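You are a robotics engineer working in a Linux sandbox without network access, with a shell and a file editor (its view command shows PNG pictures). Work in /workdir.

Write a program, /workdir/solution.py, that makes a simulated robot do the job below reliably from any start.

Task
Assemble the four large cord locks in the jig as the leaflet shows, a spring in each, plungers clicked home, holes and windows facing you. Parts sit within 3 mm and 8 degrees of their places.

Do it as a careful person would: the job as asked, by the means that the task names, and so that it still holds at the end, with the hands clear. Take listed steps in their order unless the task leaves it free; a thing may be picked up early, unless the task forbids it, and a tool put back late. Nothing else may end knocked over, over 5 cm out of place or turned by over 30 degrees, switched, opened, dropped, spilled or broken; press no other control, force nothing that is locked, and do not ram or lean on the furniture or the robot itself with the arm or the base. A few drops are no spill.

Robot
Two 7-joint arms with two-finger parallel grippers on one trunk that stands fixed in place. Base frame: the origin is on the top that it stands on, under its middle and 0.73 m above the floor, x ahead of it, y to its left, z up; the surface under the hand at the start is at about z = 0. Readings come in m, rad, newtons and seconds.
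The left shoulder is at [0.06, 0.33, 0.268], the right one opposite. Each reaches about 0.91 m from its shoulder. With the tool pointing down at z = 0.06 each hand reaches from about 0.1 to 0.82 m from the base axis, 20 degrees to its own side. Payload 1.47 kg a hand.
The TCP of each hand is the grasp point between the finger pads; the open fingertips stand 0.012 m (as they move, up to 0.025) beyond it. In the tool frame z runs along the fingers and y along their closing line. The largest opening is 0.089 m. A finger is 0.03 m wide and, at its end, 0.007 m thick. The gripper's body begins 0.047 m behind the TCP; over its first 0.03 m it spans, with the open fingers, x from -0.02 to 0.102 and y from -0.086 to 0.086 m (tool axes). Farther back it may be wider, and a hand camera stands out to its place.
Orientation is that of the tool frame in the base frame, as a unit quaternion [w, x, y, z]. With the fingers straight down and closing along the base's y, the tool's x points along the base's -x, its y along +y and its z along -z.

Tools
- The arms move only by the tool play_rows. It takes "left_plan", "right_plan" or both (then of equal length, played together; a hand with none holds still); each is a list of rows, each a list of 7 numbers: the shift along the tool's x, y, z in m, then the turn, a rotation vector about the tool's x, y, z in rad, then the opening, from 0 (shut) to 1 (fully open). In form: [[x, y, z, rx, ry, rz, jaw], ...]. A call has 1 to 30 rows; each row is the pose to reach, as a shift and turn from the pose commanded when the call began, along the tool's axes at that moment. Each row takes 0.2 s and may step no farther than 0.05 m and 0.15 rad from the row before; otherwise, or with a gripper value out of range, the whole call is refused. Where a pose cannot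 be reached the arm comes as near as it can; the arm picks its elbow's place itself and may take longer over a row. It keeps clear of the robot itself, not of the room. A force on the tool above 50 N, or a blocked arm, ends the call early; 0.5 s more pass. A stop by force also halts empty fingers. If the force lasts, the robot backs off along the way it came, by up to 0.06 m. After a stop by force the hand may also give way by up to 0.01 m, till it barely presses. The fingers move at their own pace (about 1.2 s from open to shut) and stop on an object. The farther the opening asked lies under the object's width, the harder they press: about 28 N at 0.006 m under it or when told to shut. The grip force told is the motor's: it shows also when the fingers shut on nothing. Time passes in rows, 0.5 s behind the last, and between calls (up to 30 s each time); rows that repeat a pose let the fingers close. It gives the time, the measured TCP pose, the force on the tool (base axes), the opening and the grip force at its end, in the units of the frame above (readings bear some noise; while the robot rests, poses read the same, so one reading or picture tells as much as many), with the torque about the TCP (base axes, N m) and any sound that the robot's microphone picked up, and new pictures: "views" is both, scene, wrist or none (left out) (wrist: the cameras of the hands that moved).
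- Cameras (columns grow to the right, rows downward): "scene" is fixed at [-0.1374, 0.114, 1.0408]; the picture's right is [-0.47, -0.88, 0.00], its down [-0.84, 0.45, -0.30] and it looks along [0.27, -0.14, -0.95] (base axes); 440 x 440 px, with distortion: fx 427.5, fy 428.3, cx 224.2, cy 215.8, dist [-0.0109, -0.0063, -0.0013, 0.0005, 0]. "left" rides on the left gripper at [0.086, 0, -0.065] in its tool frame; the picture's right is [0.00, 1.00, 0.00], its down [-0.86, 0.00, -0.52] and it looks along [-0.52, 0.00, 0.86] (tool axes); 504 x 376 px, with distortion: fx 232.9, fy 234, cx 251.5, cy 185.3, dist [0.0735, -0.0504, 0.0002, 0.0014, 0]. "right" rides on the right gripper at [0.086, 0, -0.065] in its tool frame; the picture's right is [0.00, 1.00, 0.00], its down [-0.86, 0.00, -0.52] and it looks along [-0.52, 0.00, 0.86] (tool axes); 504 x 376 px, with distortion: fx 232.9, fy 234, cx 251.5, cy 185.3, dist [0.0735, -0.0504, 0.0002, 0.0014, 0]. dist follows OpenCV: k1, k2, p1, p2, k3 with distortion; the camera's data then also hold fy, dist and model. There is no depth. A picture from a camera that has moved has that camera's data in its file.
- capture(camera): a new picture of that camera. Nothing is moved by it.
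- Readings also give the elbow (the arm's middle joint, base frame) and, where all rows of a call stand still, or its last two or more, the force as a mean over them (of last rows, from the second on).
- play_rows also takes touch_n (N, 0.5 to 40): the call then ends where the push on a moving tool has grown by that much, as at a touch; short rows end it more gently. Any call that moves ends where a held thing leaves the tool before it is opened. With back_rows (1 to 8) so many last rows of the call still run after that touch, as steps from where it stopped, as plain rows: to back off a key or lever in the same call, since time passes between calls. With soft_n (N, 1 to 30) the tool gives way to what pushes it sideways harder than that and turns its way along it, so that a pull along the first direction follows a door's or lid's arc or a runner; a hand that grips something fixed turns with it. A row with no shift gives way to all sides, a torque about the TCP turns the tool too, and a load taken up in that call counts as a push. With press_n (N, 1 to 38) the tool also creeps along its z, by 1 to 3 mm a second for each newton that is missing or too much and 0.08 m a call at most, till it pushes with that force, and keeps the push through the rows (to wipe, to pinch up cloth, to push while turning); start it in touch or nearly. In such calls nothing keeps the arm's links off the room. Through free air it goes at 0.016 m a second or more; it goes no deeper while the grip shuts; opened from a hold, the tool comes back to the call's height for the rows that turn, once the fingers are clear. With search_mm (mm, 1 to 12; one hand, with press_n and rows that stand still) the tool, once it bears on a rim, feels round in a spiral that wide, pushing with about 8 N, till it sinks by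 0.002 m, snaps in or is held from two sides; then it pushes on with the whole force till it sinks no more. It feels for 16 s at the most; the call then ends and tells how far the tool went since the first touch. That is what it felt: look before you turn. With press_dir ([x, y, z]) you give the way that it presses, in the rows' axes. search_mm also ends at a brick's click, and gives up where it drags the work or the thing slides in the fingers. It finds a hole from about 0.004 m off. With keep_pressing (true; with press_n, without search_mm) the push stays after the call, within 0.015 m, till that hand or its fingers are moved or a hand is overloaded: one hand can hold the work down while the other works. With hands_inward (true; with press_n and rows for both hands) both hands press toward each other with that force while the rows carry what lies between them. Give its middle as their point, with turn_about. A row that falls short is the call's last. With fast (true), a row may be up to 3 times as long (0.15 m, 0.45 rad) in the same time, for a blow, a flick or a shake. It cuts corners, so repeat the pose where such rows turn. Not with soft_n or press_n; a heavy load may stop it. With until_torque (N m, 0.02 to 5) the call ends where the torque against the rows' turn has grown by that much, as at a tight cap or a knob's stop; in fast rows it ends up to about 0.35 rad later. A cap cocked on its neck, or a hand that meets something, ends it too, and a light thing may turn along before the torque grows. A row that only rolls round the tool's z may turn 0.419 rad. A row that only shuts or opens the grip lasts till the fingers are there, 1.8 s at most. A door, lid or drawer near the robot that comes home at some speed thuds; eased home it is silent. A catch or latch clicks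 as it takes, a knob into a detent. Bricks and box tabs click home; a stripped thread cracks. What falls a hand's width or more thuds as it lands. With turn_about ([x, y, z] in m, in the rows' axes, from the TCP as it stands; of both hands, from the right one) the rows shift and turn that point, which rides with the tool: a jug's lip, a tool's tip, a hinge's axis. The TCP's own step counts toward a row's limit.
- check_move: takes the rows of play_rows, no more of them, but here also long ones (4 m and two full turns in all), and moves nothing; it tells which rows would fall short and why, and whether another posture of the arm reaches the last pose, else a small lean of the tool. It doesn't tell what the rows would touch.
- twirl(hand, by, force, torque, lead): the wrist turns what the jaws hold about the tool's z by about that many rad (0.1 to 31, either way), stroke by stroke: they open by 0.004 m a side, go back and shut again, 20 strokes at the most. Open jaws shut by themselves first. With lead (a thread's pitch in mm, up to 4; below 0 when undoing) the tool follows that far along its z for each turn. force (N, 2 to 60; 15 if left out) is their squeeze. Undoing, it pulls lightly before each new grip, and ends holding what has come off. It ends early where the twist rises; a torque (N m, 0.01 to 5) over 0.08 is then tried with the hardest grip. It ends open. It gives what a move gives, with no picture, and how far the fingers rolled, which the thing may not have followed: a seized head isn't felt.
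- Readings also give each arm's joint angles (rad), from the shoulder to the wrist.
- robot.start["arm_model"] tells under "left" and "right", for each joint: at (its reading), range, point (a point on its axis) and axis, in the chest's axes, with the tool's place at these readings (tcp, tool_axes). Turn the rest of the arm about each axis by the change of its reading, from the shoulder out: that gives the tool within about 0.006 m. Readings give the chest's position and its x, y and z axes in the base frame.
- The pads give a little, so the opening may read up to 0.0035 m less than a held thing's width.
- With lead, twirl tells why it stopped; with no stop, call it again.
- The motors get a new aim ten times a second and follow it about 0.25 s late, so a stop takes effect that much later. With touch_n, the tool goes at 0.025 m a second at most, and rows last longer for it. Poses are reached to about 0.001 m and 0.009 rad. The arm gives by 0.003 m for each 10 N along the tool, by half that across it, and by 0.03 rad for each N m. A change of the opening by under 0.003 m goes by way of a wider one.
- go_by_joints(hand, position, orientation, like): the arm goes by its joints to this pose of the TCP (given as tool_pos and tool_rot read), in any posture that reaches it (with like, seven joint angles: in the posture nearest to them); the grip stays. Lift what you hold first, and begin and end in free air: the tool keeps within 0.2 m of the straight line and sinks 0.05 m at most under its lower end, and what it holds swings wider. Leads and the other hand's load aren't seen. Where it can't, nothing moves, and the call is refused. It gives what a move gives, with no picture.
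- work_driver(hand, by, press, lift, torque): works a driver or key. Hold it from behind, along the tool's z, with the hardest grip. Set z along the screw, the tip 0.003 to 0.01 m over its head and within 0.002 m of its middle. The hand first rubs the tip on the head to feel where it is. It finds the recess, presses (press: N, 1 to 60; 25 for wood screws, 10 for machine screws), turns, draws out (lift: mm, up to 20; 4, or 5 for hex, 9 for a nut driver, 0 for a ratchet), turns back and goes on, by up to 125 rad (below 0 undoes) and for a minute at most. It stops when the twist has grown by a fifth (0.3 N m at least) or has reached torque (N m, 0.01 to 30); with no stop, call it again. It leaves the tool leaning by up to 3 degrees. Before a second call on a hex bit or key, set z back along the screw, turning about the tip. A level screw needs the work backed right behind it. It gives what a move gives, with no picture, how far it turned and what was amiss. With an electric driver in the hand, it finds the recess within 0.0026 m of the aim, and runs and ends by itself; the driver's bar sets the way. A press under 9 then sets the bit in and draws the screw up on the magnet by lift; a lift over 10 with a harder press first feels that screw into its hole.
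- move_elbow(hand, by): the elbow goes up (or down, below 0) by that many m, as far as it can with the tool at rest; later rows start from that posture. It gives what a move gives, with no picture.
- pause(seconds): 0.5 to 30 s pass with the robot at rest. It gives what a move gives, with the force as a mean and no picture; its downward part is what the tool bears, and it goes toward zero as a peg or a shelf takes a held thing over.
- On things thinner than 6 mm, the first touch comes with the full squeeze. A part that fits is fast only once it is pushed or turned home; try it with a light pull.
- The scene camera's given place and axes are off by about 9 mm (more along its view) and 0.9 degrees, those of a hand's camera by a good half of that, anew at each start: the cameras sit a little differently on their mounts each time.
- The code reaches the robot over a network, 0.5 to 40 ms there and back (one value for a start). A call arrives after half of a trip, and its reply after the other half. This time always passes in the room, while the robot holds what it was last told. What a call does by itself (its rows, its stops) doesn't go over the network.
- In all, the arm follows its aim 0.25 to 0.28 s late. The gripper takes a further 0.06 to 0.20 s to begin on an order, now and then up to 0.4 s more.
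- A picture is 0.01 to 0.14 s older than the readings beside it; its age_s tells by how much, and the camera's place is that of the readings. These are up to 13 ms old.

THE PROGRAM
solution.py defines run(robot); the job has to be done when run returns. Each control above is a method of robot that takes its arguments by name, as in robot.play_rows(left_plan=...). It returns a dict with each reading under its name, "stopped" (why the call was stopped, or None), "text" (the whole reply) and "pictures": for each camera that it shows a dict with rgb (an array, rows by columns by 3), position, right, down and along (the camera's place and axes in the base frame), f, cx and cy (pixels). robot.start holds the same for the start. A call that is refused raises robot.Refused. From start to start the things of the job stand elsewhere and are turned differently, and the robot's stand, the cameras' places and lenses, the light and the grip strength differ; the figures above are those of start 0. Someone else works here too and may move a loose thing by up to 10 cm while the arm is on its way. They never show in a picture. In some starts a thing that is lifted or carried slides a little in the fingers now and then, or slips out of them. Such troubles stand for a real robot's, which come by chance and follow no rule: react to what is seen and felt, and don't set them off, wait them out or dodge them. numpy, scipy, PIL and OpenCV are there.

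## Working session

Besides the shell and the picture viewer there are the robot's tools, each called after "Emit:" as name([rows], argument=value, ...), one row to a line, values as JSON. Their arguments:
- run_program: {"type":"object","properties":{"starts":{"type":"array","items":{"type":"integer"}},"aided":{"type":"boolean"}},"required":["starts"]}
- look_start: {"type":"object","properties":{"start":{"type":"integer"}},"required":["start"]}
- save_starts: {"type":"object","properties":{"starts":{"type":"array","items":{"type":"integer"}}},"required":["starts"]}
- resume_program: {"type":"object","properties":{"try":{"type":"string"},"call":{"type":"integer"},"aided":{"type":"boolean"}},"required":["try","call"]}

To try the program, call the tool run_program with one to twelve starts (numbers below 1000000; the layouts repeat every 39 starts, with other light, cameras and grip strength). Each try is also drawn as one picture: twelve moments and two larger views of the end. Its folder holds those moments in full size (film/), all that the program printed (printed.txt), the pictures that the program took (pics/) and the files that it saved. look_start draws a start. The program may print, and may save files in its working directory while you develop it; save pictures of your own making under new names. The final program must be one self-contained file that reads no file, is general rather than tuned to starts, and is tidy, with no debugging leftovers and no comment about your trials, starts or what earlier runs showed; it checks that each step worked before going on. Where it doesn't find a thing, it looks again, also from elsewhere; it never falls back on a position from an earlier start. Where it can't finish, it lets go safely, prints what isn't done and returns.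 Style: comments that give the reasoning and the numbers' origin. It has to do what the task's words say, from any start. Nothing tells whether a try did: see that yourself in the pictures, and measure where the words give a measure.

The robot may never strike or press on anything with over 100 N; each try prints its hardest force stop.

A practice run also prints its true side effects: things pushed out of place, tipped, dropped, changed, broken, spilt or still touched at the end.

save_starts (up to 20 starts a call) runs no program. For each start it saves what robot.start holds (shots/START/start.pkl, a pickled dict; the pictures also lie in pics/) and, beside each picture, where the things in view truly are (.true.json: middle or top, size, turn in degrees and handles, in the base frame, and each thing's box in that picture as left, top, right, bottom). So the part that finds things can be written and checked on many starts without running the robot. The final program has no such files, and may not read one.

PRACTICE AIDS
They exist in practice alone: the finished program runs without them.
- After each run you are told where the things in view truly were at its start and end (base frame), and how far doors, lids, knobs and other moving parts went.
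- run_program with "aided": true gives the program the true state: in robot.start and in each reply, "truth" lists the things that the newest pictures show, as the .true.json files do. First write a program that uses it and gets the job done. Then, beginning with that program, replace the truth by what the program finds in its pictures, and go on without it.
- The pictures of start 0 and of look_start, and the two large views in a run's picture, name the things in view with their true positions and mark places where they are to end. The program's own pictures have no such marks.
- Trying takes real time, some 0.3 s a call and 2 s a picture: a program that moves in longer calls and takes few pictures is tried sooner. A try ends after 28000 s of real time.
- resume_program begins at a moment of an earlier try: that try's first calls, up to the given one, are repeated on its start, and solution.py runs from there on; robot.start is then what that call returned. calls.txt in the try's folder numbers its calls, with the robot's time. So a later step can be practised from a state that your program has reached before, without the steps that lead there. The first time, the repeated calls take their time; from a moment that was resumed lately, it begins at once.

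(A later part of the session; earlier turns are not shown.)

```bash
cd /workdir; cat src/a_geometry.py src/b_shapes.py src/c_camera.py src/d_outline.py
```

```text
import itertools
from dataclasses import dataclass, field, replace

import cv2
import numpy as np
from scipy import ndimage
from scipy.spatial.transform import Rotation

MM = 0.001
DEG = np.pi / 180
UP = np.array([0.0, 0.0, 1.0])


# ---------------------------------------------------------------- geometry

def turn(rotation_vector):
    return Rotation.from_rotvec(rotation_vector).as_matrix()


def turn_vector(matrix):
    return Rotation.from_matrix(matrix).as_rotvec()


def unit(v):
    return v / np.linalg.norm(v, axis=-1, keepdims=True)


def heading(angle):
    """Level unit vector(s) at this angle from the base's x."""
    return np.stack([np.cos(angle), np.sin(angle), np.zeros_like(angle, dtype=float)], -1)


def dot(a, b):
    return (a * b).sum(-1)


def angle_between(a, b):
    return np.arccos(np.clip(dot(unit(a), unit(b)), -1, 1))


def bearing(v):
    return np.arctan2(v[..., 1], v[..., 0])


def wrap(angle, period=2 * np.pi):
    return (angle + period / 2) % period - period / 2


def at_height(point, z):
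    return np.asarray(point) * [1, 1, 0] + z * UP


def level_distance(a, b):
    return np.linalg.norm(np.asarray(a)[..., :2] - np.asarray(b)[..., :2], axis=-1)


def grid(*axes):
    """All combinations of the axes' values, one to a row."""
    return np.stack(np.meshgrid(*axes, indexing="ij"), -1).reshape(-1, len(axes))


# A pose of the hand is [x, y, z, yaw, pitch]: the fingers point down and the camera looks along
# `yaw`; `pitch` swings the fingertips that way, so that the hand leans towards its camera.

def tool_axes(pose):
    yaw, pitch = pose[..., 3], pose[..., 4, None]
    ahead, cos, sin = heading(yaw), np.cos(pitch), np.sin(pitch)
    return np.stack([-cos * ahead - sin * UP, heading(yaw + np.pi / 2), sin * ahead - cos * UP], -1)


def pose_of(place, axes):
    yaw = bearing(axes[:, 1]) - np.pi / 2
    return np.r_[place, yaw, np.arctan2(axes[:, 2] @ heading(yaw), -axes[2, 2])]


def shifted(pose, shift):
    return pose + np.concatenate([shift, np.zeros(shift.shape[:-1] + (2,))], -1)


def poses_holding(point, local, yaw, pitch):
    """The poses with these yaws and pitches that have the tool-frame point `local` at `point`."""
    yaw, pitch = np.broadcast_arrays(yaw, pitch)
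    poses = np.stack([0 * yaw, 0 * yaw, 0 * yaw, yaw, pitch], -1)
    return shifted(poses, point - (tool_axes(poses) @ local[..., None])[..., 0])


def crosses_boxes(origin, points, boxes):
    """Does the line from `origin` to each point pass through one of the (low, high) boxes?"""
    way = (points - origin)[..., None, :] + 1e-12
    first, second = (boxes[:, 0] - origin[..., None, :]) / way, (boxes[:, 1] - origin[..., None, :]) / way
    enters, leaves = np.minimum(first, second).max(-1), np.maximum(first, second).min(-1)
    return ((enters < leaves) & (enters < 1) & (leaves > 0)).any(-1)


# ---------------------------------------------------------------- sizes

@dataclass(frozen=True)
class Kind:
    name: str
    radius: float
    height: float
    grip_height: float  # of the spot that is gripped, above the foot
    grip_depth: float   # how far that spot lies inside the fingertips
    squeeze_to: float   # the opening asked: 4 mm under the width presses with about 15 N


# Sizes were measured in pictures of the parts. Springs and plungers are held by their top ends,
# because the fingers cannot follow them into the shell.
SHELL = Kind("shell", 14 * MM, 22 * MM, 11 * MM, 4 * MM, 23 * MM)
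SPRING = Kind("spring", 3.5 * MM, 14 * MM, 11 * MM, 3.5 * MM, 4 * MM)
PLUNGER = Kind("plunger", 7 * MM, 19 * MM, 16.5 * MM, 4 * MM, 10 * MM)
SHELL_FLAT = 8.7 * MM  # radius of the flats at a shell's foot and top

# The jig's frame: x from its labelled front to its back, y to the left, z up from the bench.
JIG_SIZE = np.array([56, 216, 24]) * MM
TAB_SIZE = np.array([24, 22, 9]) * MM  # at each end, with the head of its bolt
NEST_PITCH = 50 * MM
NEST_RADIUS = 15 * MM
LOCK_COLOURS = ("black", "beige", "black", "beige")  # left to right, as leaflet and labels say
FOOT_IN_JIG = {SHELL: 15 * MM, SPRING: 17 * MM, PLUNGER: 27 * MM}  # heights in a finished lock, in the leaflet's order
NEST_FLOOR, JIG_TOP = FOOT_IN_JIG[SHELL], JIG_SIZE[2]
SHELL_TOP = NEST_FLOOR + SHELL.height

# The yellow spring block lies behind the jig and parallel to it.
BLOCK_SIZE = np.array([30, 136, 12]) * MM
BLOCK_BEHIND_JIG, BLOCK_TOP = 95 * MM, BLOCK_SIZE[2]

# The robot: each arm stands under its shoulder, the camera pole at the origin.
ARM_BASES = {"left": np.array([0.06, 0.33, 0.0]), "right": np.array([0.06, -0.33, 0.0])}
ARM_FOOT_RADIUS = 0.063
POLE_FOOT_RADIUS = 0.05
LINK_RADIUS = 0.055
MAX_OPENING = 0.0888
FINGER_BOXES = 6  # the first so many of hand_boxes()


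def fingertip(opening):
    """How far the fingertips stand beyond the TCP: they swing on 55 mm links, 12 to 25 mm out."""
    return 0.012 + 0.055 * (np.sqrt(1 - (opening / 0.11 - 0.1625) ** 2) - 0.7643)


def hand_boxes(opening):
    """The hand as (low, high) boxes in the tool frame, from the robot's description and pictures."""
    face, tip, linkage = opening / 2, fingertip(opening), 0.055 + 0.35 * opening
    finger = np.array([[[-0.016, face, tip - 0.014], [0.016, face + 0.0075, tip]],
                       [[-0.016, face, tip - 0.040], [0.016, face + 0.014, tip - 0.013]],
                       [[-0.017, face, -0.050], [0.017, face + 0.025, tip - 0.038]]])
    other_finger = np.sort(finger * [1, -1, 1], axis=1)
    body = np.array([[[-0.012, -linkage, -0.090], [0.012, linkage, -0.047]],
                     [[-0.035, -0.055, -0.155], [0.035, 0.055, -0.055]],
                     [[-0.045, -0.045, -0.300], [0.045, 0.045, -0.155]],   # wrist
                     [[-0.056, -0.020, -0.125], [0.075, 0.020, -0.078]],   # plug and camera bracket
                     [[0.075, -0.016, -0.097], [0.110, 0.016, -0.061]]])   # camera
    return np.concatenate([finger, other_finger, body])


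def hand_corners(poses, opening):
    boxes = hand_boxes(opening)
    corners = np.concatenate([grid(*box.T) for box in boxes])
    return poses[..., None, :3] + corners @ np.swapaxes(tool_axes(poses), -1, -2)


def raised(poses, opening, height):
    """These poses drawn back along the tool (or up, if it lies flat) until nothing of the hand is below `height`."""
    lacking = np.maximum(height - hand_corners(poses, opening)[..., 2].min(-1), 0)
    along = np.where(np.abs(poses[..., 4:]) < 45 * DEG, tool_axes(poses)[..., 2], -UP)
    return shifted(poses, along * (lacking / along[..., 2])[..., None])


# ---------------------------------------------------------------- pictures

# The hand camera's nominal mount in the tool frame (robot description).
MOUNT_PLACE = np.array([0.086, 0.0, -0.065])
MOUNT_AXES = turn([0, -np.arctan2(0.5167, 0.8562), 0]) @ turn([0, 0, np.pi / 2])


def edge_field(image, blur, floor):
    """Edges as vectors. The angle is twice the normal's, so that dark-to-light and light-to-dark are
    alike; the length peaks near 1 on any edge whose slope a pixel is well above `floor`."""
    smooth = cv2.GaussianBlur(image, (0, 0), blur).reshape(*image.shape[:2], -1)
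    down, right = np.gradient(smooth, axis=(0, 1))
    field = np.stack([(right ** 2 - down ** 2).mean(-1), (2 * right * down).mean(-1)], -1)
    slope = np.sqrt(np.hypot(field[..., 0], field[..., 1])) + 1e-9
    crest = cv2.dilate(slope, np.ones((2 * int(blur + 1) + 1,) * 2))
    return field / (slope * np.hypot(crest, floor))[..., None]


class View:
    """A picture together with its camera's pose.

    `mount` is the camera's mounting error: a shift and a rotation vector in its own axes.
    """

    def __init__(self, picture, mount=None, opening=0.0):
        self.rgb = np.asarray(picture["rgb"], np.float32)
        self.logs = np.log(self.rgb + 10)  # contrast in shade counts like contrast in light; 10 tames the grain
        self.height, self.width = self.rgb.shape[:2]
        self.focal = np.array([picture["f"], picture.get("fy", picture["f"])])
        self.centre = np.array([picture["cx"], picture["cy"]])
        self.distortion = np.array(picture.get("dist", np.zeros(5)), float)
        self.told_place = np.array(picture["position"], float)
        self.told_axes = Rotation.from_matrix(
            np.column_stack([picture["right"], picture["down"], picture["along"]])).as_matrix()
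        # For a hand camera: the tool's pose at the picture, and the fingers' opening.
        self.tool_axes = self.told_axes @ MOUNT_AXES.T
        self.tool_place = self.told_place - self.tool_axes @ MOUNT_PLACE
        self.opening = opening
        self.fields = {}
        self.set_mount(np.zeros(6) if mount is None else mount)

    def set_mount(self, mount):
        self.place = self.told_place + self.told_axes @ mount[:3]
        self.axes = self.told_axes @ turn(mount[3:6])

    def from_tool(self, points):
        return self.tool_place + points @ self.tool_axes.T

    def to_tool(self, points):
        return (points - self.tool_place) @ self.tool_axes

    def project(self, points):
        """Pixels of points in the base frame; what is far out of view lands far outside."""
        local = (points - self.place) @ self.axes
        xy = local[..., :2] / np.maximum(local[..., 2:], 1e-4)
        x, y = xy[..., 0], xy[..., 1]
        r2 = np.minimum(x * x + y * y, 2.0)  # the lens polynomial folds back beyond the corners
        k1, k2, p1, p2, k3 = self.distortion
        gain = 1 + r2 * (k1 + r2 * (k2 + r2 * k3))
        bent = np.stack([x * gain + 2 * p1 * x * y + p2 * (r2 + 2 * x * x),
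                         y * gain + 2 * p2 * x * y + p1 * (r2 + 2 * y * y)], -1)
        return np.clip(bent * self.focal + self.centre, -1e4, 1e4)

    def rays(self, pixels):
        """Directions in which these pixels look, to within a few pixels: the lens is taken as ideal."""
        flat = (pixels - self.centre) / self.focal
        return np.concatenate([flat, np.ones_like(flat[..., :1])], -1) @ self.axes.T

    def in_frame(self, pixels, margin=1):
        return ((pixels >= margin) & (pixels <= [self.width - 1 - margin, self.height - 1 - margin])).all(-1)

    def read(self, pixels, image=None):
        """Interpolated values of the picture (or of an image made from it) at these pixels."""
        image = self.rgb if image is None else image
        flat = pixels.reshape(-1, 2).astype(np.float32)
        padded = np.resize(flat, (-(-len(flat) // 1024), 1024, 2))  # remap limits a side's length
        values = cv2.remap(image, padded, None, cv2.INTER_LINEAR, borderMode=cv2.BORDER_REPLICATE)
        return values.reshape(-1, *image.shape[2:])[:len(flat)].reshape(pixels.shape[:-1] + image.shape[2:])

    def colours(self, points):
        return self.read(self.project(points))

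    def trace(self, outline):
        """Pixels and unit normals of an outline, given as pairs of close points (..., 2, 3)."""
        pixels = self.project(outline)
        along = pixels[..., 1, :] - pixels[..., 0, :] + 1e-9
        return pixels.mean(-2), unit(along[..., ::-1] * [1, -1])

    def support(self, pixels, normals, blur):
        """How well the picture's edges agree with these: 1 on such an edge, -1 across one, else 0."""
        if blur not in self.fields:  # at double size, or interpolation would favour whole pixels
            large = cv2.resize(self.logs, None, fx=2, fy=2, interpolation=cv2.INTER_CUBIC)
            self.fields[blur] = edge_field(large, 2 * blur, 0.008 / blur)
        field, (x, y) = self.read(2 * pixels + 0.5, self.fields[blur]), np.moveaxis(normals, -1, 0)
        return (field[..., 0] * (x * x - y * y) + field[..., 1] * 2 * x * y) * self.in_frame(pixels, 2)


def would_see(poses, opening, point):
    """From which of these poses is the point well inside the hand camera's picture, past the fingers?"""
    local = ((point - poses[:, :3])[:, None] @ tool_axes(poses))[:, 0]
    ray = (local - MOUNT_PLACE) @ MOUNT_AXES
    framed = (np.abs(ray[:, :2]) < ray[:, 2:] * [0.9, 0.65]).all(1)  # the edges are at 1.08 and 0.8
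    return framed & ~crosses_boxes(MOUNT_PLACE, local, hand_boxes(opening)[:FINGER_BOXES])


def camera_places(poses):
    return poses[:, :3] + tool_axes(poses) @ MOUNT_PLACE


# ---------------------------------------------------------------- fitting outlines

def strokes(points):
    """An outline is a list of short strokes, each a pair of points."""
    return np.stack([points[..., :-1, :], points[..., 1:, :]], -2)


def line(start, end, count):
    return strokes(np.linspace(start, end, count + 1, axis=-2))


def polygon(corners, count):
    return np.concatenate([line(a, b, count) for a, b in zip(corners, np.roll(corners, -1, axis=0))])


def arc(centre, first, second, count, extent=2 * np.pi):
    """From the first radius vector round by way of the second; the strokes' middles lie on the circle."""
    cos, sin = heading(np.linspace(0, extent, count + 1)).T[:2, :, None] / np.cos(extent / count / 2)
    return strokes(centre[..., None, :] + cos * first[..., None, :] + sin * second[..., None, :])


def fit_outlines(trace, start, spread, reaches):
    """Adjust parameters till outlines lie on the pictures' edges (robust Gauss-Newton).

    trace(parameters) gives a list of (view, pixels, normals); `spread` is how far each parameter
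    may be expected to be from `start`; each round seeks the edges within one of the `reaches` (px).
    """
    x, spread = np.array(start, float), np.array(spread, float)
    for reach in reaches:
        traces, steps = trace(x), np.arange(-reach, reach + 0.1, 0.25)
        profiles = np.concatenate([view.support(pixels[:, None] + steps[:, None] * normals[:, None], normals[:, None], 0.7)
                                   for view, pixels, normals in traces])
        best = np.argmax(profiles * np.exp(-0.5 * (steps / reach) ** 2), axis=1)
        crest = np.maximum(profiles - 0.6 * profiles[np.arange(len(best)), best, None], 0)
        crest *= np.abs(steps - steps[best, None]) < 1.3
        gaps = crest @ steps / (crest.sum(1) + 1e-9)
        strength = np.maximum(profiles[np.arange(len(best)), best], 0) ** 2
        pixels, normals = (np.concatenate([one[i] for one in traces]) for i in (1, 2))
        slopes = np.column_stack([((np.concatenate([one[1] for one in trace(x + 0.01 * change)]) - pixels) * normals).sum(1) / 0.01
                                  for change in np.diag(spread)])
        step = np.zeros(len(x))
        for _ in range(4):
            weights = strength / (1 + ((gaps - slopes @ step) / (0.35 * reach)) ** 2)
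            step = np.linalg.solve(slopes.T * weights @ slopes + np.eye(len(x)),
                                   slopes.T * weights @ gaps - (x - start) / spread)
        x = x + step * spread
    return x
```

```bash
cd /workdir; cat src/d_part.py src/d_vision.py src/d_zcal.py
```

```text
# ---------------------------------------------------------------- the parts' shapes

CERTAIN = 50.0  # the belief in a part that has been seen from close by, or handled


@dataclass(eq=False)
class Part:
    kind: Kind
    colour: str | None
    centre: np.ndarray
    axis: np.ndarray = field(default_factory=UP.copy)  # from its foot to its top
    hole: np.ndarray | None = None                      # along the cord hole or window, either way
    belief: float = 0.0                                 # log-odds that it is really there
    floor: float = 0.0                                  # the height of what it rests on

    @classmethod
    def resting(cls, kind, axis=UP, floor=0.0):
        """A part of this kind at the height at which it rests with its axis this way."""
        along, across = abs(axis[2]), np.hypot(*axis[:2])
        height = along * kind.height / 2 + across * (SHELL_FLAT if kind is SHELL else kind.radius)
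        if kind is SHELL and along < kind.height / 2 / kind.radius:
            height = kind.radius
        return cls(kind, None, (floor + height) * UP, axis, floor=floor)

    def __str__(self):
        return f"{self.colour or 'steel'} {self.kind.name}"

    @property
    def ground(self):
        """The height of the surface round it."""
        return JIG_TOP if self.floor == NEST_FLOOR else self.floor

    @property
    def tilt(self):
        return angle_between(self.axis, UP)

    @property
    def upright(self):
        return self.tilt < 15 * DEG

    @property
    def lying(self):
        return abs(self.axis[2]) < 0.5

    def overlaps(self, other):
        return level_distance(self.centre, other.centre) < max(self.kind.radius, other.kind.radius, 7 * MM) + 3 * MM

    def agrees_with(self, other):
        return (self.kind is other.kind and level_distance(self.centre, other.centre) < 4 * MM
                and angle_between(self.axis, other.axis * (np.sign(self.axis @ other.axis) if self.kind is SPRING else 1)) < 35 * DEG)

    def moved(self, place, axes):
        """This part, given in a frame with that origin and those axes, in the outer frame."""
        return replace(self, centre=place + axes @ self.centre, axis=axes @ self.axis,
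                       hole=None if self.hole is None else axes @ self.hole)

    def spot(self, height):
        """The point of its axis that lies this far above its foot."""
        return self.centre + (height - self.kind.height / 2) * self.axis

    def balls(self):
        radius, height = self.kind.radius, self.kind.height
        heights = [height / 2] if self.kind is SHELL else np.linspace(radius / 2, height - radius / 2, 4)
        return np.array([[*self.spot(h), radius] for h in heights])

    def silhouette(self, camera, grown=0.0):
        """Its outline as seen from `camera`. The centre may be an array of many."""
        sight = unit(camera - self.centre)
        side = unit(np.cross(self.axis, sight) + 1e-9)
        radius, half = self.kind.radius - 0.15 * MM + grown, self.kind.height / 2
        if self.kind is SHELL:  # a ball with two flats
            sine = radius / np.linalg.norm(camera - self.centre, axis=-1, keepdims=True)
            rim = arc(sine * sight, side, np.cross(sight, side), 32)
            rise = unit(rim) @ self.axis[:, None]
            kept = np.clip(rise, -half / radius, half / radius)
            ball = kept * self.axis + np.sqrt(1 - kept ** 2) * unit(unit(rim) - rise * self.axis)
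            return self.centre[..., None, None, :] + radius * ball
        foot, top = self.spot(-grown), self.spot(2 * half + grown - (self.kind is PLUNGER) * MM)  # its cap is domed
        side, near = radius * side, radius * np.cross(side, self.axis) * np.sign(sight @ self.axis[:, None] + 1e-9)
        return np.concatenate([arc(top, side, -near, 8, np.pi), arc(foot, side, near, 8, np.pi),
                               line(foot + side, top + side, 6), line(foot - side, top - side, 6)], -3)

    def mouth(self):
        """The inner edge of the chamfer round a shell's bore."""
        side = 7.2 * MM * unit(np.cross(self.axis, [1, 2, 3]))
        return arc(self.spot(20.7 * MM), side, np.cross(self.axis, side), 20)

    def hole_edges(self, holes):
        """The edge of the cord hole or window at the end of each of these directions, and its outward normals."""
        sideways, up, _ = heading(np.linspace(0, 2 * np.pi, 25)).T
        if self.kind is SHELL:  # round, 3.2 mm above the ball's centre
            sideways, up = 4.2 * sideways, 3.2 + 4.2 * up
            out = np.sqrt(13.9 ** 2 - sideways ** 2 - up ** 2)
        else:  # square above and rounded below, in a flat
            sideways, up = np.clip(5 * sideways, -4, 4), np.clip(5 * up - 2, -6.8, 1.8)
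            out = np.minimum(5.8, np.sqrt(6.8 ** 2 - sideways ** 2))
        frames = np.stack([holes, np.cross(self.axis, holes), np.broadcast_to(self.axis, holes.shape)], -2)
        edges = strokes(np.c_[out, sideways, up] @ frames) * MM
        normals = edges.mean(-2) if self.kind is SHELL else edges.mean(-2) - (edges.mean(-2) @ self.axis)[..., None] * self.axis
        return self.centre + edges, unit(normals)


# ---------------------------------------------------------------- finding the jig

def ring_response(field, radius):
    """At each pixel, how much of a circle of this radius (in pixels) the edges draw round it."""
    rows, columns = np.mgrid[-int(radius) - 2:int(radius) + 3, -int(radius) - 2:int(radius) + 3]
    weight = np.maximum(1 - np.abs(np.hypot(rows, columns) - radius), 0)
    kernel = weight / weight.sum() * np.exp(2j * np.arctan2(rows, columns))
    return cv2.filter2D(field[..., 0], -1, kernel.real) + cv2.filter2D(field[..., 1], -1, kernel.imag)


def plan_view(view, image, xs, ys, z):
    """The image as it would look from straight above if all were at height z; x runs down the rows."""
    return view.read(view.project(grid(xs, ys, [z])), image).reshape(len(xs), len(ys), *image.shape[2:])


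def peaks(score, apart, floor):
    """Indices of the local maxima above `floor`, the highest first."""
    found = np.argwhere((score == ndimage.maximum_filter(score, apart)) & (score > floor))
    return found[np.argsort(-score[tuple(found.T)])]


def nest_places(centres, yaws):
    across = (1.5 - np.arange(len(LOCK_COLOURS)))[:, None] * NEST_PITCH
    return centres[..., None, :] + across * heading(np.asarray(yaws) + np.pi / 2)[..., None, :]


def fit_nests(view, centre, yaw, reach):
    """Where, within `reach` of this guess, the picture draws four nests best: (score, centre, yaw)."""
    step = 1.5 * MM
    span = np.arange(-0.14, 0.14, step)
    plan = plan_view(view, view.logs, centre[0] + span, centre[1] + span, JIG_TOP)
    rings = ring_response(edge_field(plan, 1.0, 0.02), (NEST_RADIUS - 0.7 * MM) / step)
    shifts = np.arange(-reach, reach, step)
    options = grid(shifts, shifts, [0.0], yaw + np.arange(-6, 6.1, 1) * DEG)
    cells = (nest_places(options[:, :3], options[:, 3])[..., :2] - span[0]) / step
    scores = np.sort(view.read(cells[..., ::-1], rings), axis=1)[:, :3].mean(1)  # the weakest three decide
    best = np.argmax(scores)
    return scores[best], centre + options[best, :3], options[best, 3]


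def find_jig(view):
    """The jig's centre and yaw, or None. The yellow block is easy to spot; the nests tell its front."""
    step = 4 * MM
    xs, ys = np.arange(-0.2, 0.9, step), np.arange(-0.9, 0.9, step)
    yellow = plan_view(view, view.logs[..., 1] - view.logs[..., 2], xs, ys, BLOCK_TOP)
    window = grid(*[np.arange(-26, 27) * step] * 2, [0.0])

    def mean_over(yaw, ahead, left, half_length):
        inside = (np.abs(window @ turn(yaw * UP) - [ahead, left, 0])[:, :2] < [0.01, half_length]).all(1)
        return cv2.filter2D(yellow, -1, (inside / inside.sum()).reshape(53, 53))

    yaws = np.arange(0, 180, 5) * DEG
    contrast = np.array([
        np.minimum(*[mean_over(yaw, 0, side * 0.033, 0.033) for side in (-1, 1)])
        - np.max([mean_over(yaw, side * 0.033, 0, 0.066) for side in (-1, 1)]
                 + [mean_over(yaw, 0, side * 0.092, 0.008) for side in (-1, 1)], axis=0) for yaw in yaws])
    contrast *= view.in_frame(view.project(grid(xs, ys, [0.0]))).reshape(yellow.shape)
    fits = []
    for row, column in peaks(contrast.max(0), 15, 0.1)[:6]:
        for yaw in yaws[contrast[:, row, column].argmax()] + np.array([0, np.pi]):
            fits.append(fit_nests(view, np.array([xs[row], ys[column], 0]) - BLOCK_BEHIND_JIG * heading(yaw), yaw, 0.025))
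    score, centre, yaw = max(fits, key=lambda fit: fit[0], default=(0, None, None))
    return (centre, wrap(yaw)) if score > 0.3 else None


# ---------------------------------------------------------------- calibrating a hand camera

# Edges of a finger that stand out against the bench, measured in calibrated pictures: from, to (in mm:
# x as the tool's, y out from the pad's face, z from the fingertip), strokes, widest opening at which it shows.
FINGER_EDGES = [((15.9, 2.7, -2.7), (15.9, 6.4, -2.7), 4, 1), ((15.9, 7.2, -4.2), (15.9, 7.2, -12.7), 8, 1),
                ((8.4, 13.9, -15.4), (8.4, 13.9, -27), 10, 0.05), ((8.4, 9.7, -13.9), (8.4, 13.2, -13.9), 3, 0.03),
                ((-14.5, -0.4, -35), (-14.5, -0.4, -5), 14, 1), ((-11, -0.4, -1.85), (11, -0.4, -1.85), 10, 1)]


def finger_outline(opening):
    one = np.concatenate([line(a, b, count) for a, b, count, widest in FINGER_EDGES if opening < widest]) * MM
    one += [0, opening / 2, fingertip(opening)]
    return np.concatenate([one, one * [1, -1, 1]])


def jig_outline():
    """The top edges of the jig, its nests and the block, in the jig's frame."""
    corners = np.array([[0.5, 0.5, 1], [-0.5, 0.5, 1], [-0.5, -0.5, 1], [0.5, -0.5, 1]])
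    nests = [arc(at_height(place, JIG_TOP), *NEST_RADIUS * np.eye(3)[:2], 24) for place in nest_places(np.zeros(3), 0.0)]
    return np.concatenate([polygon(corners * JIG_SIZE, 24), *nests,
                           polygon(corners * BLOCK_SIZE, 16) + [BLOCK_BEHIND_JIG, 0, 0]])


MOUNT_SPREAD = np.array([4 * MM, 4 * MM, 6 * MM, 0.4 * DEG, 0.4 * DEG, 0.4 * DEG])  # from the description


def finger_traces(views, mount):
    for view in views:
        view.set_mount(mount)
    return [(view, *view.trace(view.from_tool(finger_outline(view.opening)))) for view in views]


def calibrate(views):
    """The camera's mounting error, from where the fingers show. It is exact near the fingers."""
    shifts = grid(np.arange(-12, 12.1, 1), np.arange(-12, 12.1, 1), np.arange(-20, 20.1, 2)) * MM
    scores = 0
    for view in views:
        view.set_mount(np.zeros(6))
        outline = view.from_tool(finger_outline(view.opening))[::2]
        scores += view.support(*view.trace(outline - (shifts @ view.axes.T)[:, None, None]), 1.4).mean(1)
    mount = fit_outlines(lambda x: finger_traces(views, x), np.r_[shifts[np.argmax(scores)], 0, 0, 0],
                         MOUNT_SPREAD * [1, 1, 1, 0.01, 0.01, 0.01], (3, 2, 1.5))
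    finger_traces(views, mount)
    return mount


def fit_jig(views, mount, centre, yaw):
    """The camera's mounting error and the jig's centre and yaw, together, from views all round it."""
    _, centre, yaw = max((fit_nests(view, centre, yaw, 0.035) for view in views), key=lambda fit: fit[0])
    outline = jig_outline()

    def trace(x):
        placed = outline @ turn(x[8] * UP).T + [x[6], x[7], 0]
        return finger_traces(views, x[:6]) + [(view, *view.trace(placed)) for view in views]

    x = fit_outlines(trace, np.r_[mount, centre[:2], yaw], np.r_[MOUNT_SPREAD, 0.01, 0.01, 3 * DEG], (6, 5, 4, 3, 2, 2, 1.5))
    trace(x)
    return x[:6], np.r_[x[6:8], 0], x[8]
```

```bash
cd /workdir; cat src/e_bench.py src/e_see.py
```

```text
# ---------------------------------------------------------------- the map of the bench

@dataclass(eq=False)
class Nest:
    number: int
    colour: str
    centre: np.ndarray
    parts: dict = field(default_factory=dict)    # what is in it, or may be, by kind
    unchecked: set = field(default_factory=set)  # the kinds of these that no picture has yet shown in place

    def part_in_place(self, kind):
        centre = at_height(self.centre, FOOT_IN_JIG[kind] + kind.height / 2)
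        return Part(kind, None if kind is SPRING else self.colour, centre, belief=1.0, floor=FOOT_IN_JIG[kind])

    def expect(self, kind):
        self.parts[kind] = self.part_in_place(kind)
        self.unchecked.add(kind)

    def has(self, kind):
        return kind in self.parts and kind not in self.unchecked


class Bench:
    """Where the jig, the parts and the obstacles are. Obstacles are kept as balls (x, y, z, r)."""

    # The leaflet stands 0.16 m or more behind the jig, leaning back by 1 in 2. Cartons and spools
    # begin 0.26 m behind the jig, and all of it is lower than 0.29 m. Then comes the wall.
    LEAFLET_FOOT, LEAFLET_HALF_WIDTH, LEAFLET_SLOPE = 0.16, 0.215, 0.5
    STOCK_FRONT, STOCK_HEIGHT, WALL = 0.26, 0.29, 0.39
    # The lock parts are set out in this area; a stray may be 0.1 m beyond it. To the right of it
    # lie the buckles of the next station.
    AREA_FRONT, AREA_RIGHT, AREA_LEFT, STRAY = -0.25, -0.365, 0.37, 0.1

    def __init__(self, centre, yaw):
        self.parts = []
        self.leaflet_foot = self.LEAFLET_FOOT
        self.nests = [Nest(i + 1, colour, centre) for i, colour in enumerate(LOCK_COLOURS)]
        self.place_jig(centre, yaw)

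    def place_jig(self, centre, yaw):
        self.centre, self.yaw, self.axes = centre, yaw, turn(yaw * UP)
        for i, nest in enumerate(self.nests):
            nest.centre = self.from_jig([0, (1.5 - i) * NEST_PITCH, 0])

    def from_jig(self, points):
        return self.centre + np.asarray(points) @ self.axes.T

    def to_jig(self, points):
        return (points - self.centre) @ self.axes

    def add(self, part):
        """Enter a part in place of whatever was thought to be there."""
        self.forget(part)
        self.parts.append(part)
        ahead, left, _ = self.to_jig(part.centre)
        if abs(left) < self.LEAFLET_HALF_WIDTH and part.belief >= CERTAIN:  # a part that is in sight is not under the leaflet
            self.leaflet_foot = max(self.leaflet_foot, min(ahead + 0.025, 0.2))

    def forget(self, part):
        self.parts = [other for other in self.parts if not other.overlaps(part)]

    def fixed_balls(self, ground):
        """The top at the height `ground` is left out: grasps keep off it as they keep off the bench."""
        def slab(size, ahead=0.0, left=0.0):
            x, y = (np.linspace(-s / 2, s / 2, int(s / 0.004) + 2) for s in size[:2])
            return grid(x + ahead, y + left, [size[2]], [0.0])

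        tab_middle = (JIG_SIZE[1] + TAB_SIZE[1]) / 2
        leaflet = grid([0.0], np.linspace(-1, 1, 22) * (self.LEAFLET_HALF_WIDTH - 0.01),
                       np.arange(0.04, 0.275, 0.02), [0.01])
        leaflet[:, 0] = self.leaflet_foot + 0.011 + self.LEAFLET_SLOPE * leaflet[:, 2]
        balls = np.concatenate([slab(JIG_SIZE), slab(TAB_SIZE, left=tab_middle), slab(TAB_SIZE, left=-tab_middle),
                                slab(BLOCK_SIZE, ahead=BLOCK_BEHIND_JIG), leaflet])
        balls = np.c_[self.from_jig(balls[:, :3]), balls[:, 3]][balls[:, 2] != ground]
        heights = np.arange(0.0, 0.3, 0.02)
        columns = [grid(base[:1], base[1:2], heights, [0.052]) for base in ARM_BASES.values()]
        flanges = [np.c_[base + 0.056 * heading(np.arange(40) * 9 * DEG) + 0.004 * UP, np.full(40, 0.008)]
                   for base in ARM_BASES.values()]
        pole = [grid([0.0], [0.0], heights, [0.025]), [[0, 0, 0, POLE_FOOT_RADIUS]],
                grid([0.03, 0.045, 0.06], [-0.014, 0, 0.014], [0.1], [0.016])]  # with its plate
        return np.concatenate([balls, *columns, *flanges, *pole])

    def distance_from_back(self, points):
        """From the stock and the wall."""
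        ahead, _, height = np.moveaxis(self.to_jig(points), -1, 0)
        return np.minimum(np.maximum(self.STOCK_FRONT - ahead, height - self.STOCK_HEIGHT), self.WALL - ahead)

    def clearance(self, poses, opening, ignoring=None):
        """The hand's distance from the nearest obstacle at each pose, counted up to 20 mm."""
        parts = self.parts + [part for nest in self.nests for part in nest.parts.values()]
        balls = np.concatenate([self.fixed_balls(ignoring.ground if ignoring else 0.0)]
                               + [part.balls() for part in parts
                                  if part.belief > 0 and not (ignoring and part.overlaps(ignoring))])
        corners, axes, limit = hand_corners(poses, opening), tool_axes(poses), 0.02
        gap = np.minimum(self.distance_from_back(corners).min(1), np.where(corners[..., 2].min(1) > 0, limit, -limit))
        for (low, high), box in zip(hand_boxes(opening), np.split(corners, corners.shape[1] // 8, axis=1)):
            reach = limit + balls[:, 3:]
            near = balls[((balls[:, :3] > box.min((0, 1)) - reach) & (balls[:, :3] < box.max((0, 1)) + reach)).all(1)]
            if len(near):
                inside = (near[:, :3] - poses[:, None, :3]) @ axes
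                outside = np.linalg.norm(inside - np.clip(inside, low, high), axis=-1)
                gap = np.minimum(gap, (outside - near[:, 3]).min(1))
        return gap

    def lock_boxes(self):
        """What stands in the nests, as (low, high) boxes in the jig's frame."""
        return [self.to_jig(nest.centre) + np.array([[-1, -1, 0], [1, 1, 0]]) * part.kind.radius
                + np.outer([-0.5, 0.5], part.kind.height * UP) + part.centre[2] * UP
                for nest in self.nests for part in nest.parts.values()]

    def hides(self, camera, points):
        """Is the jig, a lock in it, the block or the robot in the line of sight?"""
        box = np.array([[-0.5, -0.5, 0], [0.5, 0.5, 1]])
        jig = np.array([box * JIG_SIZE, box * BLOCK_SIZE + [BLOCK_BEHIND_JIG, 0, 0], *self.lock_boxes()])
        robot = [[base - [0.05, 0.05, 0], base + [0.05, 0.05, 0.3]] for base in ARM_BASES.values()]
        robot += [[[-0.04, -0.04, 0], [0.04, 0.04, 0.1]], [[-0.1, -0.03, 0.09], [0.075, 0.03, 0.11]]]
        return (crosses_boxes(self.to_jig(camera), self.to_jig(points), jig)
                | crosses_boxes(camera, points, np.array(robot)))

    def beyond_area(self, points):
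        """How far outside the area of the lock parts; below zero inside."""
        ahead, left, _ = np.moveaxis(self.to_jig(points), -1, 0)
        return np.max([self.AREA_FRONT - ahead, self.AREA_RIGHT - left, left - self.AREA_LEFT], axis=0)

    def is_open_bench(self, points, margin=0.0):
        """Could a loose part be here, this far from the jig, the block, the leaflet and the robot?"""
        ahead, left, _ = np.moveaxis(np.abs(self.to_jig(points)), -1, 0)
        behind = self.to_jig(points)[..., 0]
        taken = (ahead < JIG_SIZE[0] / 2 + margin) & (left < JIG_SIZE[1] / 2 + margin)
        taken |= (ahead < TAB_SIZE[0] / 2 + margin) & (left < JIG_SIZE[1] / 2 + TAB_SIZE[1] + margin)
        taken |= (np.abs(behind - BLOCK_BEHIND_JIG) < BLOCK_SIZE[0] / 2 + margin) & (left < BLOCK_SIZE[1] / 2 + margin)
        taken |= behind > np.where(left < self.LEAFLET_HALF_WIDTH, 0.19, self.STOCK_FRONT) - margin
        taken |= level_distance(points, np.zeros(3)) < POLE_FOOT_RADIUS + margin
        for base in ARM_BASES.values():
            taken |= level_distance(points, base) < ARM_FOOT_RADIUS + margin
        return ~taken & (self.beyond_area(points) < self.STRAY)

    def has_floor(self, points, floor, margin=0.0):
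        """Could a loose part rest here at this height: on the bench, on the block, on the jig or in a nest?"""
        if floor == 0:
            return self.is_open_bench(points, margin)
        local = self.to_jig(points)
        from_nests = np.min([level_distance(points, nest.centre) for nest in self.nests], axis=0)
        if floor == NEST_FLOOR:
            return from_nests < 6 * MM
        if floor == BLOCK_TOP:
            return (np.abs(local - [BLOCK_BEHIND_JIG, 0, 0])[..., :2] < BLOCK_SIZE[:2] / 2).all(-1)
        return (np.abs(local)[..., :2] < JIG_SIZE[:2] / 2).all(-1) & (from_nests > NEST_RADIUS)


# ---------------------------------------------------------------- seeing parts

def neighbours(image, scale, step):
    """The image as it is one `step` (m, to the right and down) away; `scale` gives the pixels to a metre."""
    rows, columns = np.indices(scale.shape, np.float32)
    return cv2.remap(image, columns + float(step[0]) * scale, rows + float(step[1]) * scale, cv2.INTER_NEAREST,
                     borderMode=cv2.BORDER_REPLICATE)


def oddness(view, scale):
    """How much each pixel differs from those 3 to 9 mm away, in the direction where it differs least.

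    Plain ground, soft shadows and straight edges all go on unchanged in some direction; small things do not.
    """
    sharp, soft = (cv2.GaussianBlur(view.logs, (0, 0), blur) for blur in (0.6, 0.9))
    leeway = cv2.morphologyEx(soft, cv2.MORPH_GRADIENT, np.ones((3, 3))) / 4  # for pixels right on an edge
    ground, thirds = np.dstack([soft, leeway.mean(-1)]), np.full(3, 1 / 3, np.float32)
    least = np.inf
    for way in heading(np.arange(16) * np.pi / 8):
        others = [neighbours(ground, scale, far * way) for far in (3 * MM, 6 * MM, 9 * MM)]
        differences = (np.abs(sharp - other[..., :3]) @ thirds - other[..., 3] for other in others)
        least = np.minimum(least, sum(np.maximum(difference, 0) for difference in differences) / 3)
    return np.sqrt(cv2.GaussianBlur(least, (0, 0), 0.8))


class Scene:
    """A hand camera's view, prepared for finding the loose parts that rest at the height `floor`."""

    RANGE = 0.3  # farther off, a spring is under 6 pixels wide

    def __init__(self, view, bench, floor=0.0):
        self.view, self.bench, self.floor = view, bench, floor
        drop = -view.rays(np.dstack(np.indices((view.height, view.width))[::-1]))[..., 2]
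        self.scale = (view.focal[0] * np.maximum(drop, 0.05) / (view.place[2] - floor - 7 * MM)).astype(np.float32)
        self.odd = oddness(view, self.scale)
        sharp, soft = (cv2.GaussianBlur(view.logs.mean(-1), (0, 0), blur) for blur in (0.5, 1.5))
        self.grain = cv2.GaussianBlur(np.abs(sharp - soft), (0, 0), 0.8) + 0.002
        corners = np.maximum(cv2.cornerMinEigenVal(sharp, 3), 0) ** 0.25
        self.busy = corners / (cv2.dilate(cv2.GaussianBlur(corners, (0, 0), 1.5), np.ones((21, 21))) + 0.05)
        # `clear` is 0 where the fingers or the top of the jig would hide a loose part.
        clear, slices = np.ones_like(self.odd), np.linspace(-0.5, 0.5, 9)  # slices, as the lens bends long edges
        solids = [view.from_tool(grid(*box.T)) for box in hand_boxes(view.opening)[:FINGER_BOXES]]
        if floor == 0:
            solids += [bench.from_jig(grid([-0.5, 0.5], pair, [1]) * JIG_SIZE) for pair in zip(slices, slices[1:])]
        for corners in solids:
            if ((corners - view.place) @ view.axes[:, 2] > 0.01).all():
                cv2.fillConvexPoly(clear, cv2.convexHull(view.project(corners).round().astype(np.int32)), 0)
        self.clear = cv2.erode(clear, np.ones((3, 3)), borderValue=0)

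    def pixel_size(self, point):
        return np.linalg.norm(point - self.view.place, axis=-1).mean() / self.view.focal[0]

    def ring(self, part, grown):
        return self.view.project(part.silhouette(self.view.place, grown).mean(-2))

    def mean(self, values, pixels, least=1e-3):
        """The mean over the pixels that are not hidden, of which there should be the share `least`."""
        shown = self.view.read(pixels, self.clear)
        return (values * shown).mean(-1) / np.maximum(shown.mean(-1), least)

    def trace(self, outline):
        """As the view's, but what a nest hides below its rim is put outside the picture."""
        pixels, normals = self.view.trace(outline)
        return np.where((outline[..., 0, 2:] < JIG_TOP) & (self.floor == NEST_FLOOR), -1, pixels), normals

    def support(self, outline):
        pixels, normals = self.trace(outline)
        return self.mean(self.view.support(pixels, normals, 1.4), pixels, 0.55 if self.floor == NEST_FLOOR else 0.7)

    def mouth_fit(self, part):
        """How much better than by chance the picture draws a shell's mouth; 0 if that is turned away."""
        facing = part.kind is SHELL and part.axis @ unit(self.view.place - part.centre) > 0.2
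        return self.support(part.mouth()) - 0.25 if facing else 0.0

    def fit(self, part):
        """How well the part explains the picture, at each of its centres: 0 is not at all, 1 is very well."""
        edges = self.support(part.silhouette(self.view.place))
        if part.kind is not SPRING:
            return edges

        def level(grown, least):
            pixels = self.ring(part, grown)
            return self.mean(self.view.read(pixels, self.busy), pixels, least)

        # A spring has no clean edge: it is mainly a busy patch on plain ground.
        inside = 0.7 * level(-0.7 * MM, 0.7) + 0.3 * level(-2.3 * MM, 0.7)
        return edges + 2 * (inside - level(0.7 * MM + 2 * self.pixel_size(part.centre), 1e-3))

    def sweep(self, part, through, reach, step):
        """Where, near the line of sight through a point, the part fits best at its own height: (fit, part)."""
        camera = self.view.place
        sight = unit(through - camera)
        side, span = unit(np.cross(sight, UP) + 1e-9), np.arange(-reach, reach + step / 2, step)
        rays = through - camera + grid(span, span) @ [side, np.cross(sight, side)]
        centres = camera + rays * (part.centre[2] - camera[2]) / np.minimum(rays[:, 2:], -1e-6)
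        scores = self.fit(replace(part, centre=centres))
        return scores.max(), replace(part, centre=centres[np.argmax(scores)])

    def slide(self, options, through, reach):
        """The best of these parts by a coarse sweep, then a fine one: (fit, part)."""
        coarse = max(2 * self.pixel_size(through), reach / 6)
        _, part = max((self.sweep(option, through, reach, coarse) for option in options), key=lambda found: found[0])
        return self.sweep(part, part.centre, 0.7 * coarse, 0.23 * coarse)

    def rate(self, part, fit):
        """Give the part its colour and its belief. The weights are logistic fits to labelled pictures."""
        view = self.view
        inner = np.concatenate([self.ring(part, -share * part.kind.radius) for share in (0.2, 0.4, 0.6)])
        outer = self.ring(part, 5 * MM)
        inner, outer = (pixels[view.read(pixels, self.clear) > 0.5] for pixels in (inner, outer))
        if min(len(inner) / 3, len(outer)) < 10 or not self.bench.has_floor(part.centre, self.floor, part.kind.radius - 3 * MM):
            return replace(part, belief=-np.inf)
        (red, green, blue), ground = np.median(view.read(inner, view.logs), axis=0), view.read(outer, view.logs)
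        odd = np.percentile(view.read(inner, self.odd), 25)
        off_hue = abs(red - green - 0.55 * (green - blue))  # grey, beige and wood all lie on this line
        lighter = green - np.median(ground[:, 1])
        prior = -6 * (self.bench.beyond_area(part.centre) > 0) - 2 * (self.floor == BLOCK_TOP)  # its holes look like springs
        if part.kind is not SPRING:
            bore = 8 * max(self.mouth_fit(part), 0)
            colour = "beige" if red - blue + 0.2 * lighter > 0.05 else "black"
            return replace(part, colour=colour, belief=prior + 28 * fit + 55 * odd - 22 * off_hue + bore - 22)
        # Steel wire is finely striped, a little bluer than any ground, and makes it about 30 % darker.
        stripes = np.log(np.percentile(view.read(inner, self.grain), 30) / np.percentile(view.read(outer, self.grain), 70))
        redder = np.clip(red - green - np.percentile(ground[:, 0] - ground[:, 1], 20), -0.08, 0.08)
        shade = 45 * redder + 15 * abs(lighter + 0.3) + 13 * off_hue
        return replace(part, belief=prior + 2.5 * stripes - shade + 23 * odd - 4.5)

    def best(self, kind, point, reach):
        """The likeliest part of this kind near `point`, standing or lying."""
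        fit, part = self.slide([Part.resting(kind, UP, self.floor)], point, reach)
        if kind is not SHELL:
            lying = [Part.resting(kind, axis, self.floor) for axis in heading(np.arange(0, 180, 22.5) * DEG)]
            other_fit, other = self.slide(lying, point, min(reach, 7 * MM))
            if other_fit > fit + 0.1:  # one that lies along the line of sight looks much like one that stands
                fit, part = other_fit, other
        return self.rate(part, fit)

    def identify(self, point):
        """The likeliest part of any kind at `point`. The larger goes first, since bits of it look like the smaller."""
        if self.floor == NEST_FLOOR:
            return self.best(SHELL, point, 5 * MM)
        tried = []
        for kind in (SHELL, PLUNGER, SPRING):
            tried.append(self.best(kind, point, 0.8 * kind.radius + 4 * MM))
            if tried[-1].belief > 4 and self.covers(tried[-1], point, 0):
                break
        return max(tried, key=lambda part: part.belief - 6 * (not self.covers(part, point, 0)) - 2 * (part.kind is SPRING))

    def refined(self, part):
        """The part with its outline fitted to a fraction of a pixel."""
        if part.kind is SPRING:
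            return part
        with_bore = self.mouth_fit(part) > 0.1

        def moved(x):
            return replace(part, centre=part.centre + [*x[:2], 0], axis=turn(x[2] * UP) @ part.axis)

        def outline(x):
            return np.concatenate([moved(x).silhouette(self.view.place)] + ([moved(x).mouth()] if with_bore else []))

        shown = self.view.read(self.trace(outline(np.zeros(3)))[0], self.clear) > 0.5
        return moved(fit_outlines(lambda x: [(self.view, *self.view.trace(outline(x)[shown]))],
                                  np.zeros(3), [2 * MM, 2 * MM, 15 * DEG], (2, 1.5, 1.5)))

    def hole_fits(self, part, holes):
        """How well the picture draws the hole or window at the near end of each of these directions."""
        holes = holes * np.sign(holes @ (self.view.place - part.centre) + 1e-9)[:, None]
        edges, outward = part.hole_edges(holes)
        facing = np.clip(outward @ unit(self.view.place - part.centre) / 0.3, 0, 1)
        pixels, normals = self.view.trace(edges)
        return self.mean(facing * sum(self.view.support(pixels, normals, blur) for blur in (0.7, 1.4)) / 2, pixels, 0.7)

    def end_evidence(self, plunger):
        """Above 0 if the plunger is the way round that it is said to be, as the end in sight tells.

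        The cap is smooth, the foot has a socket. The limits lie between the shading's slopes (a mm)
        that pictures of either end show; a black cap that faces up mirrors the lamps.
        """
        sight = unit(self.view.place - plunger.centre)
        facing = plunger.axis @ sight
        if abs(facing) < 0.4:
            return 0.0
        side = unit(np.cross(plunger.axis, sight) + 1e-9)
        disc = grid(*[np.arange(-5, 5.1, 0.5) * MM] * 2)
        disc = disc[np.linalg.norm(disc, axis=1) < 5.3 * MM] @ [side, np.cross(plunger.axis, side)]
        disc += plunger.centre + 9 * MM * np.sign(facing) * plunger.axis
        one, other = (self.view.read(self.view.project(disc + way * side), self.view.logs).mean(-1) for way in (-MM / 4, MM / 4))
        limit = 0.13 if plunger.colour == "black" and not plunger.lying else 0.065
        return facing * np.log(limit / (2 * np.median(np.abs(one - other)) + 1e-3))

    def within_range(self, points):
        sight = points - self.view.place
        return ((np.linalg.norm(sight, axis=-1) < self.RANGE) & (unit(sight)[..., 2] < -0.3)
                & ~self.bench.hides(self.view.place, points))

    def shows(self, part, share=0.85):
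        """Would this part be in sight, with so much of its outline?"""
        return self.within_range(part.centre) and self.view.read(self.ring(part, 0), self.clear).mean() > share

    def covers(self, part, point, margin=4 * MM):
        """Does this point fall on the part in the picture?"""
        sight = unit(point - self.view.place)
        return (np.linalg.norm(np.cross(part.balls()[:, :3] - point, sight), axis=1) < part.kind.radius + margin).any()

    def candidates(self):
        """Points over the floor, at a part's height, where something stands out; the plainest first."""
        view, near = self.view, np.clip(np.log2(self.scale / 900) / 1.5, 0, 1)
        odd = sum(share * cv2.GaussianBlur(self.odd * self.clear, (0, 0), blur) for share, blur in ((1 - near, 2), (near, 6)))
        ridge = np.max([neighbours(odd, self.scale, 12 * MM * way) + neighbours(odd, self.scale, -12 * MM * way)
                        for way in heading(np.arange(12) * np.pi / 12)], axis=0) / 2
        rays = view.rays(peaks((odd - ridge) * self.clear, 11, 0.05)[:, ::-1])
        points = view.place + rays * (self.floor + 7 * MM - view.place[2]) / np.minimum(rays[:, 2:], -1e-6)
        return points[self.within_range(points) & self.bench.has_floor(points, self.floor)]

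    def parts(self):
        """All that may be a part."""
        found = []
        for point in self.candidates()[:30]:
            if not any(part.belief > 0 and self.covers(part, point) for part in found):
                found.append(self.identify(point))
        found.sort(key=lambda part: -part.kind.radius * 1e4 * (part.belief > 0.5) - part.belief)
        kept = []
        for part in found:
            if part.belief > -4 and not any(self.covers(other, part.centre) for other in kept):
                kept.append(part)
        # One that is half hidden is worth a closer look, but no more than that.
        return [part if self.shows(part) else replace(part, belief=min(part.belief, 0)) for part in kept if self.shows(part, 0.55)]
```

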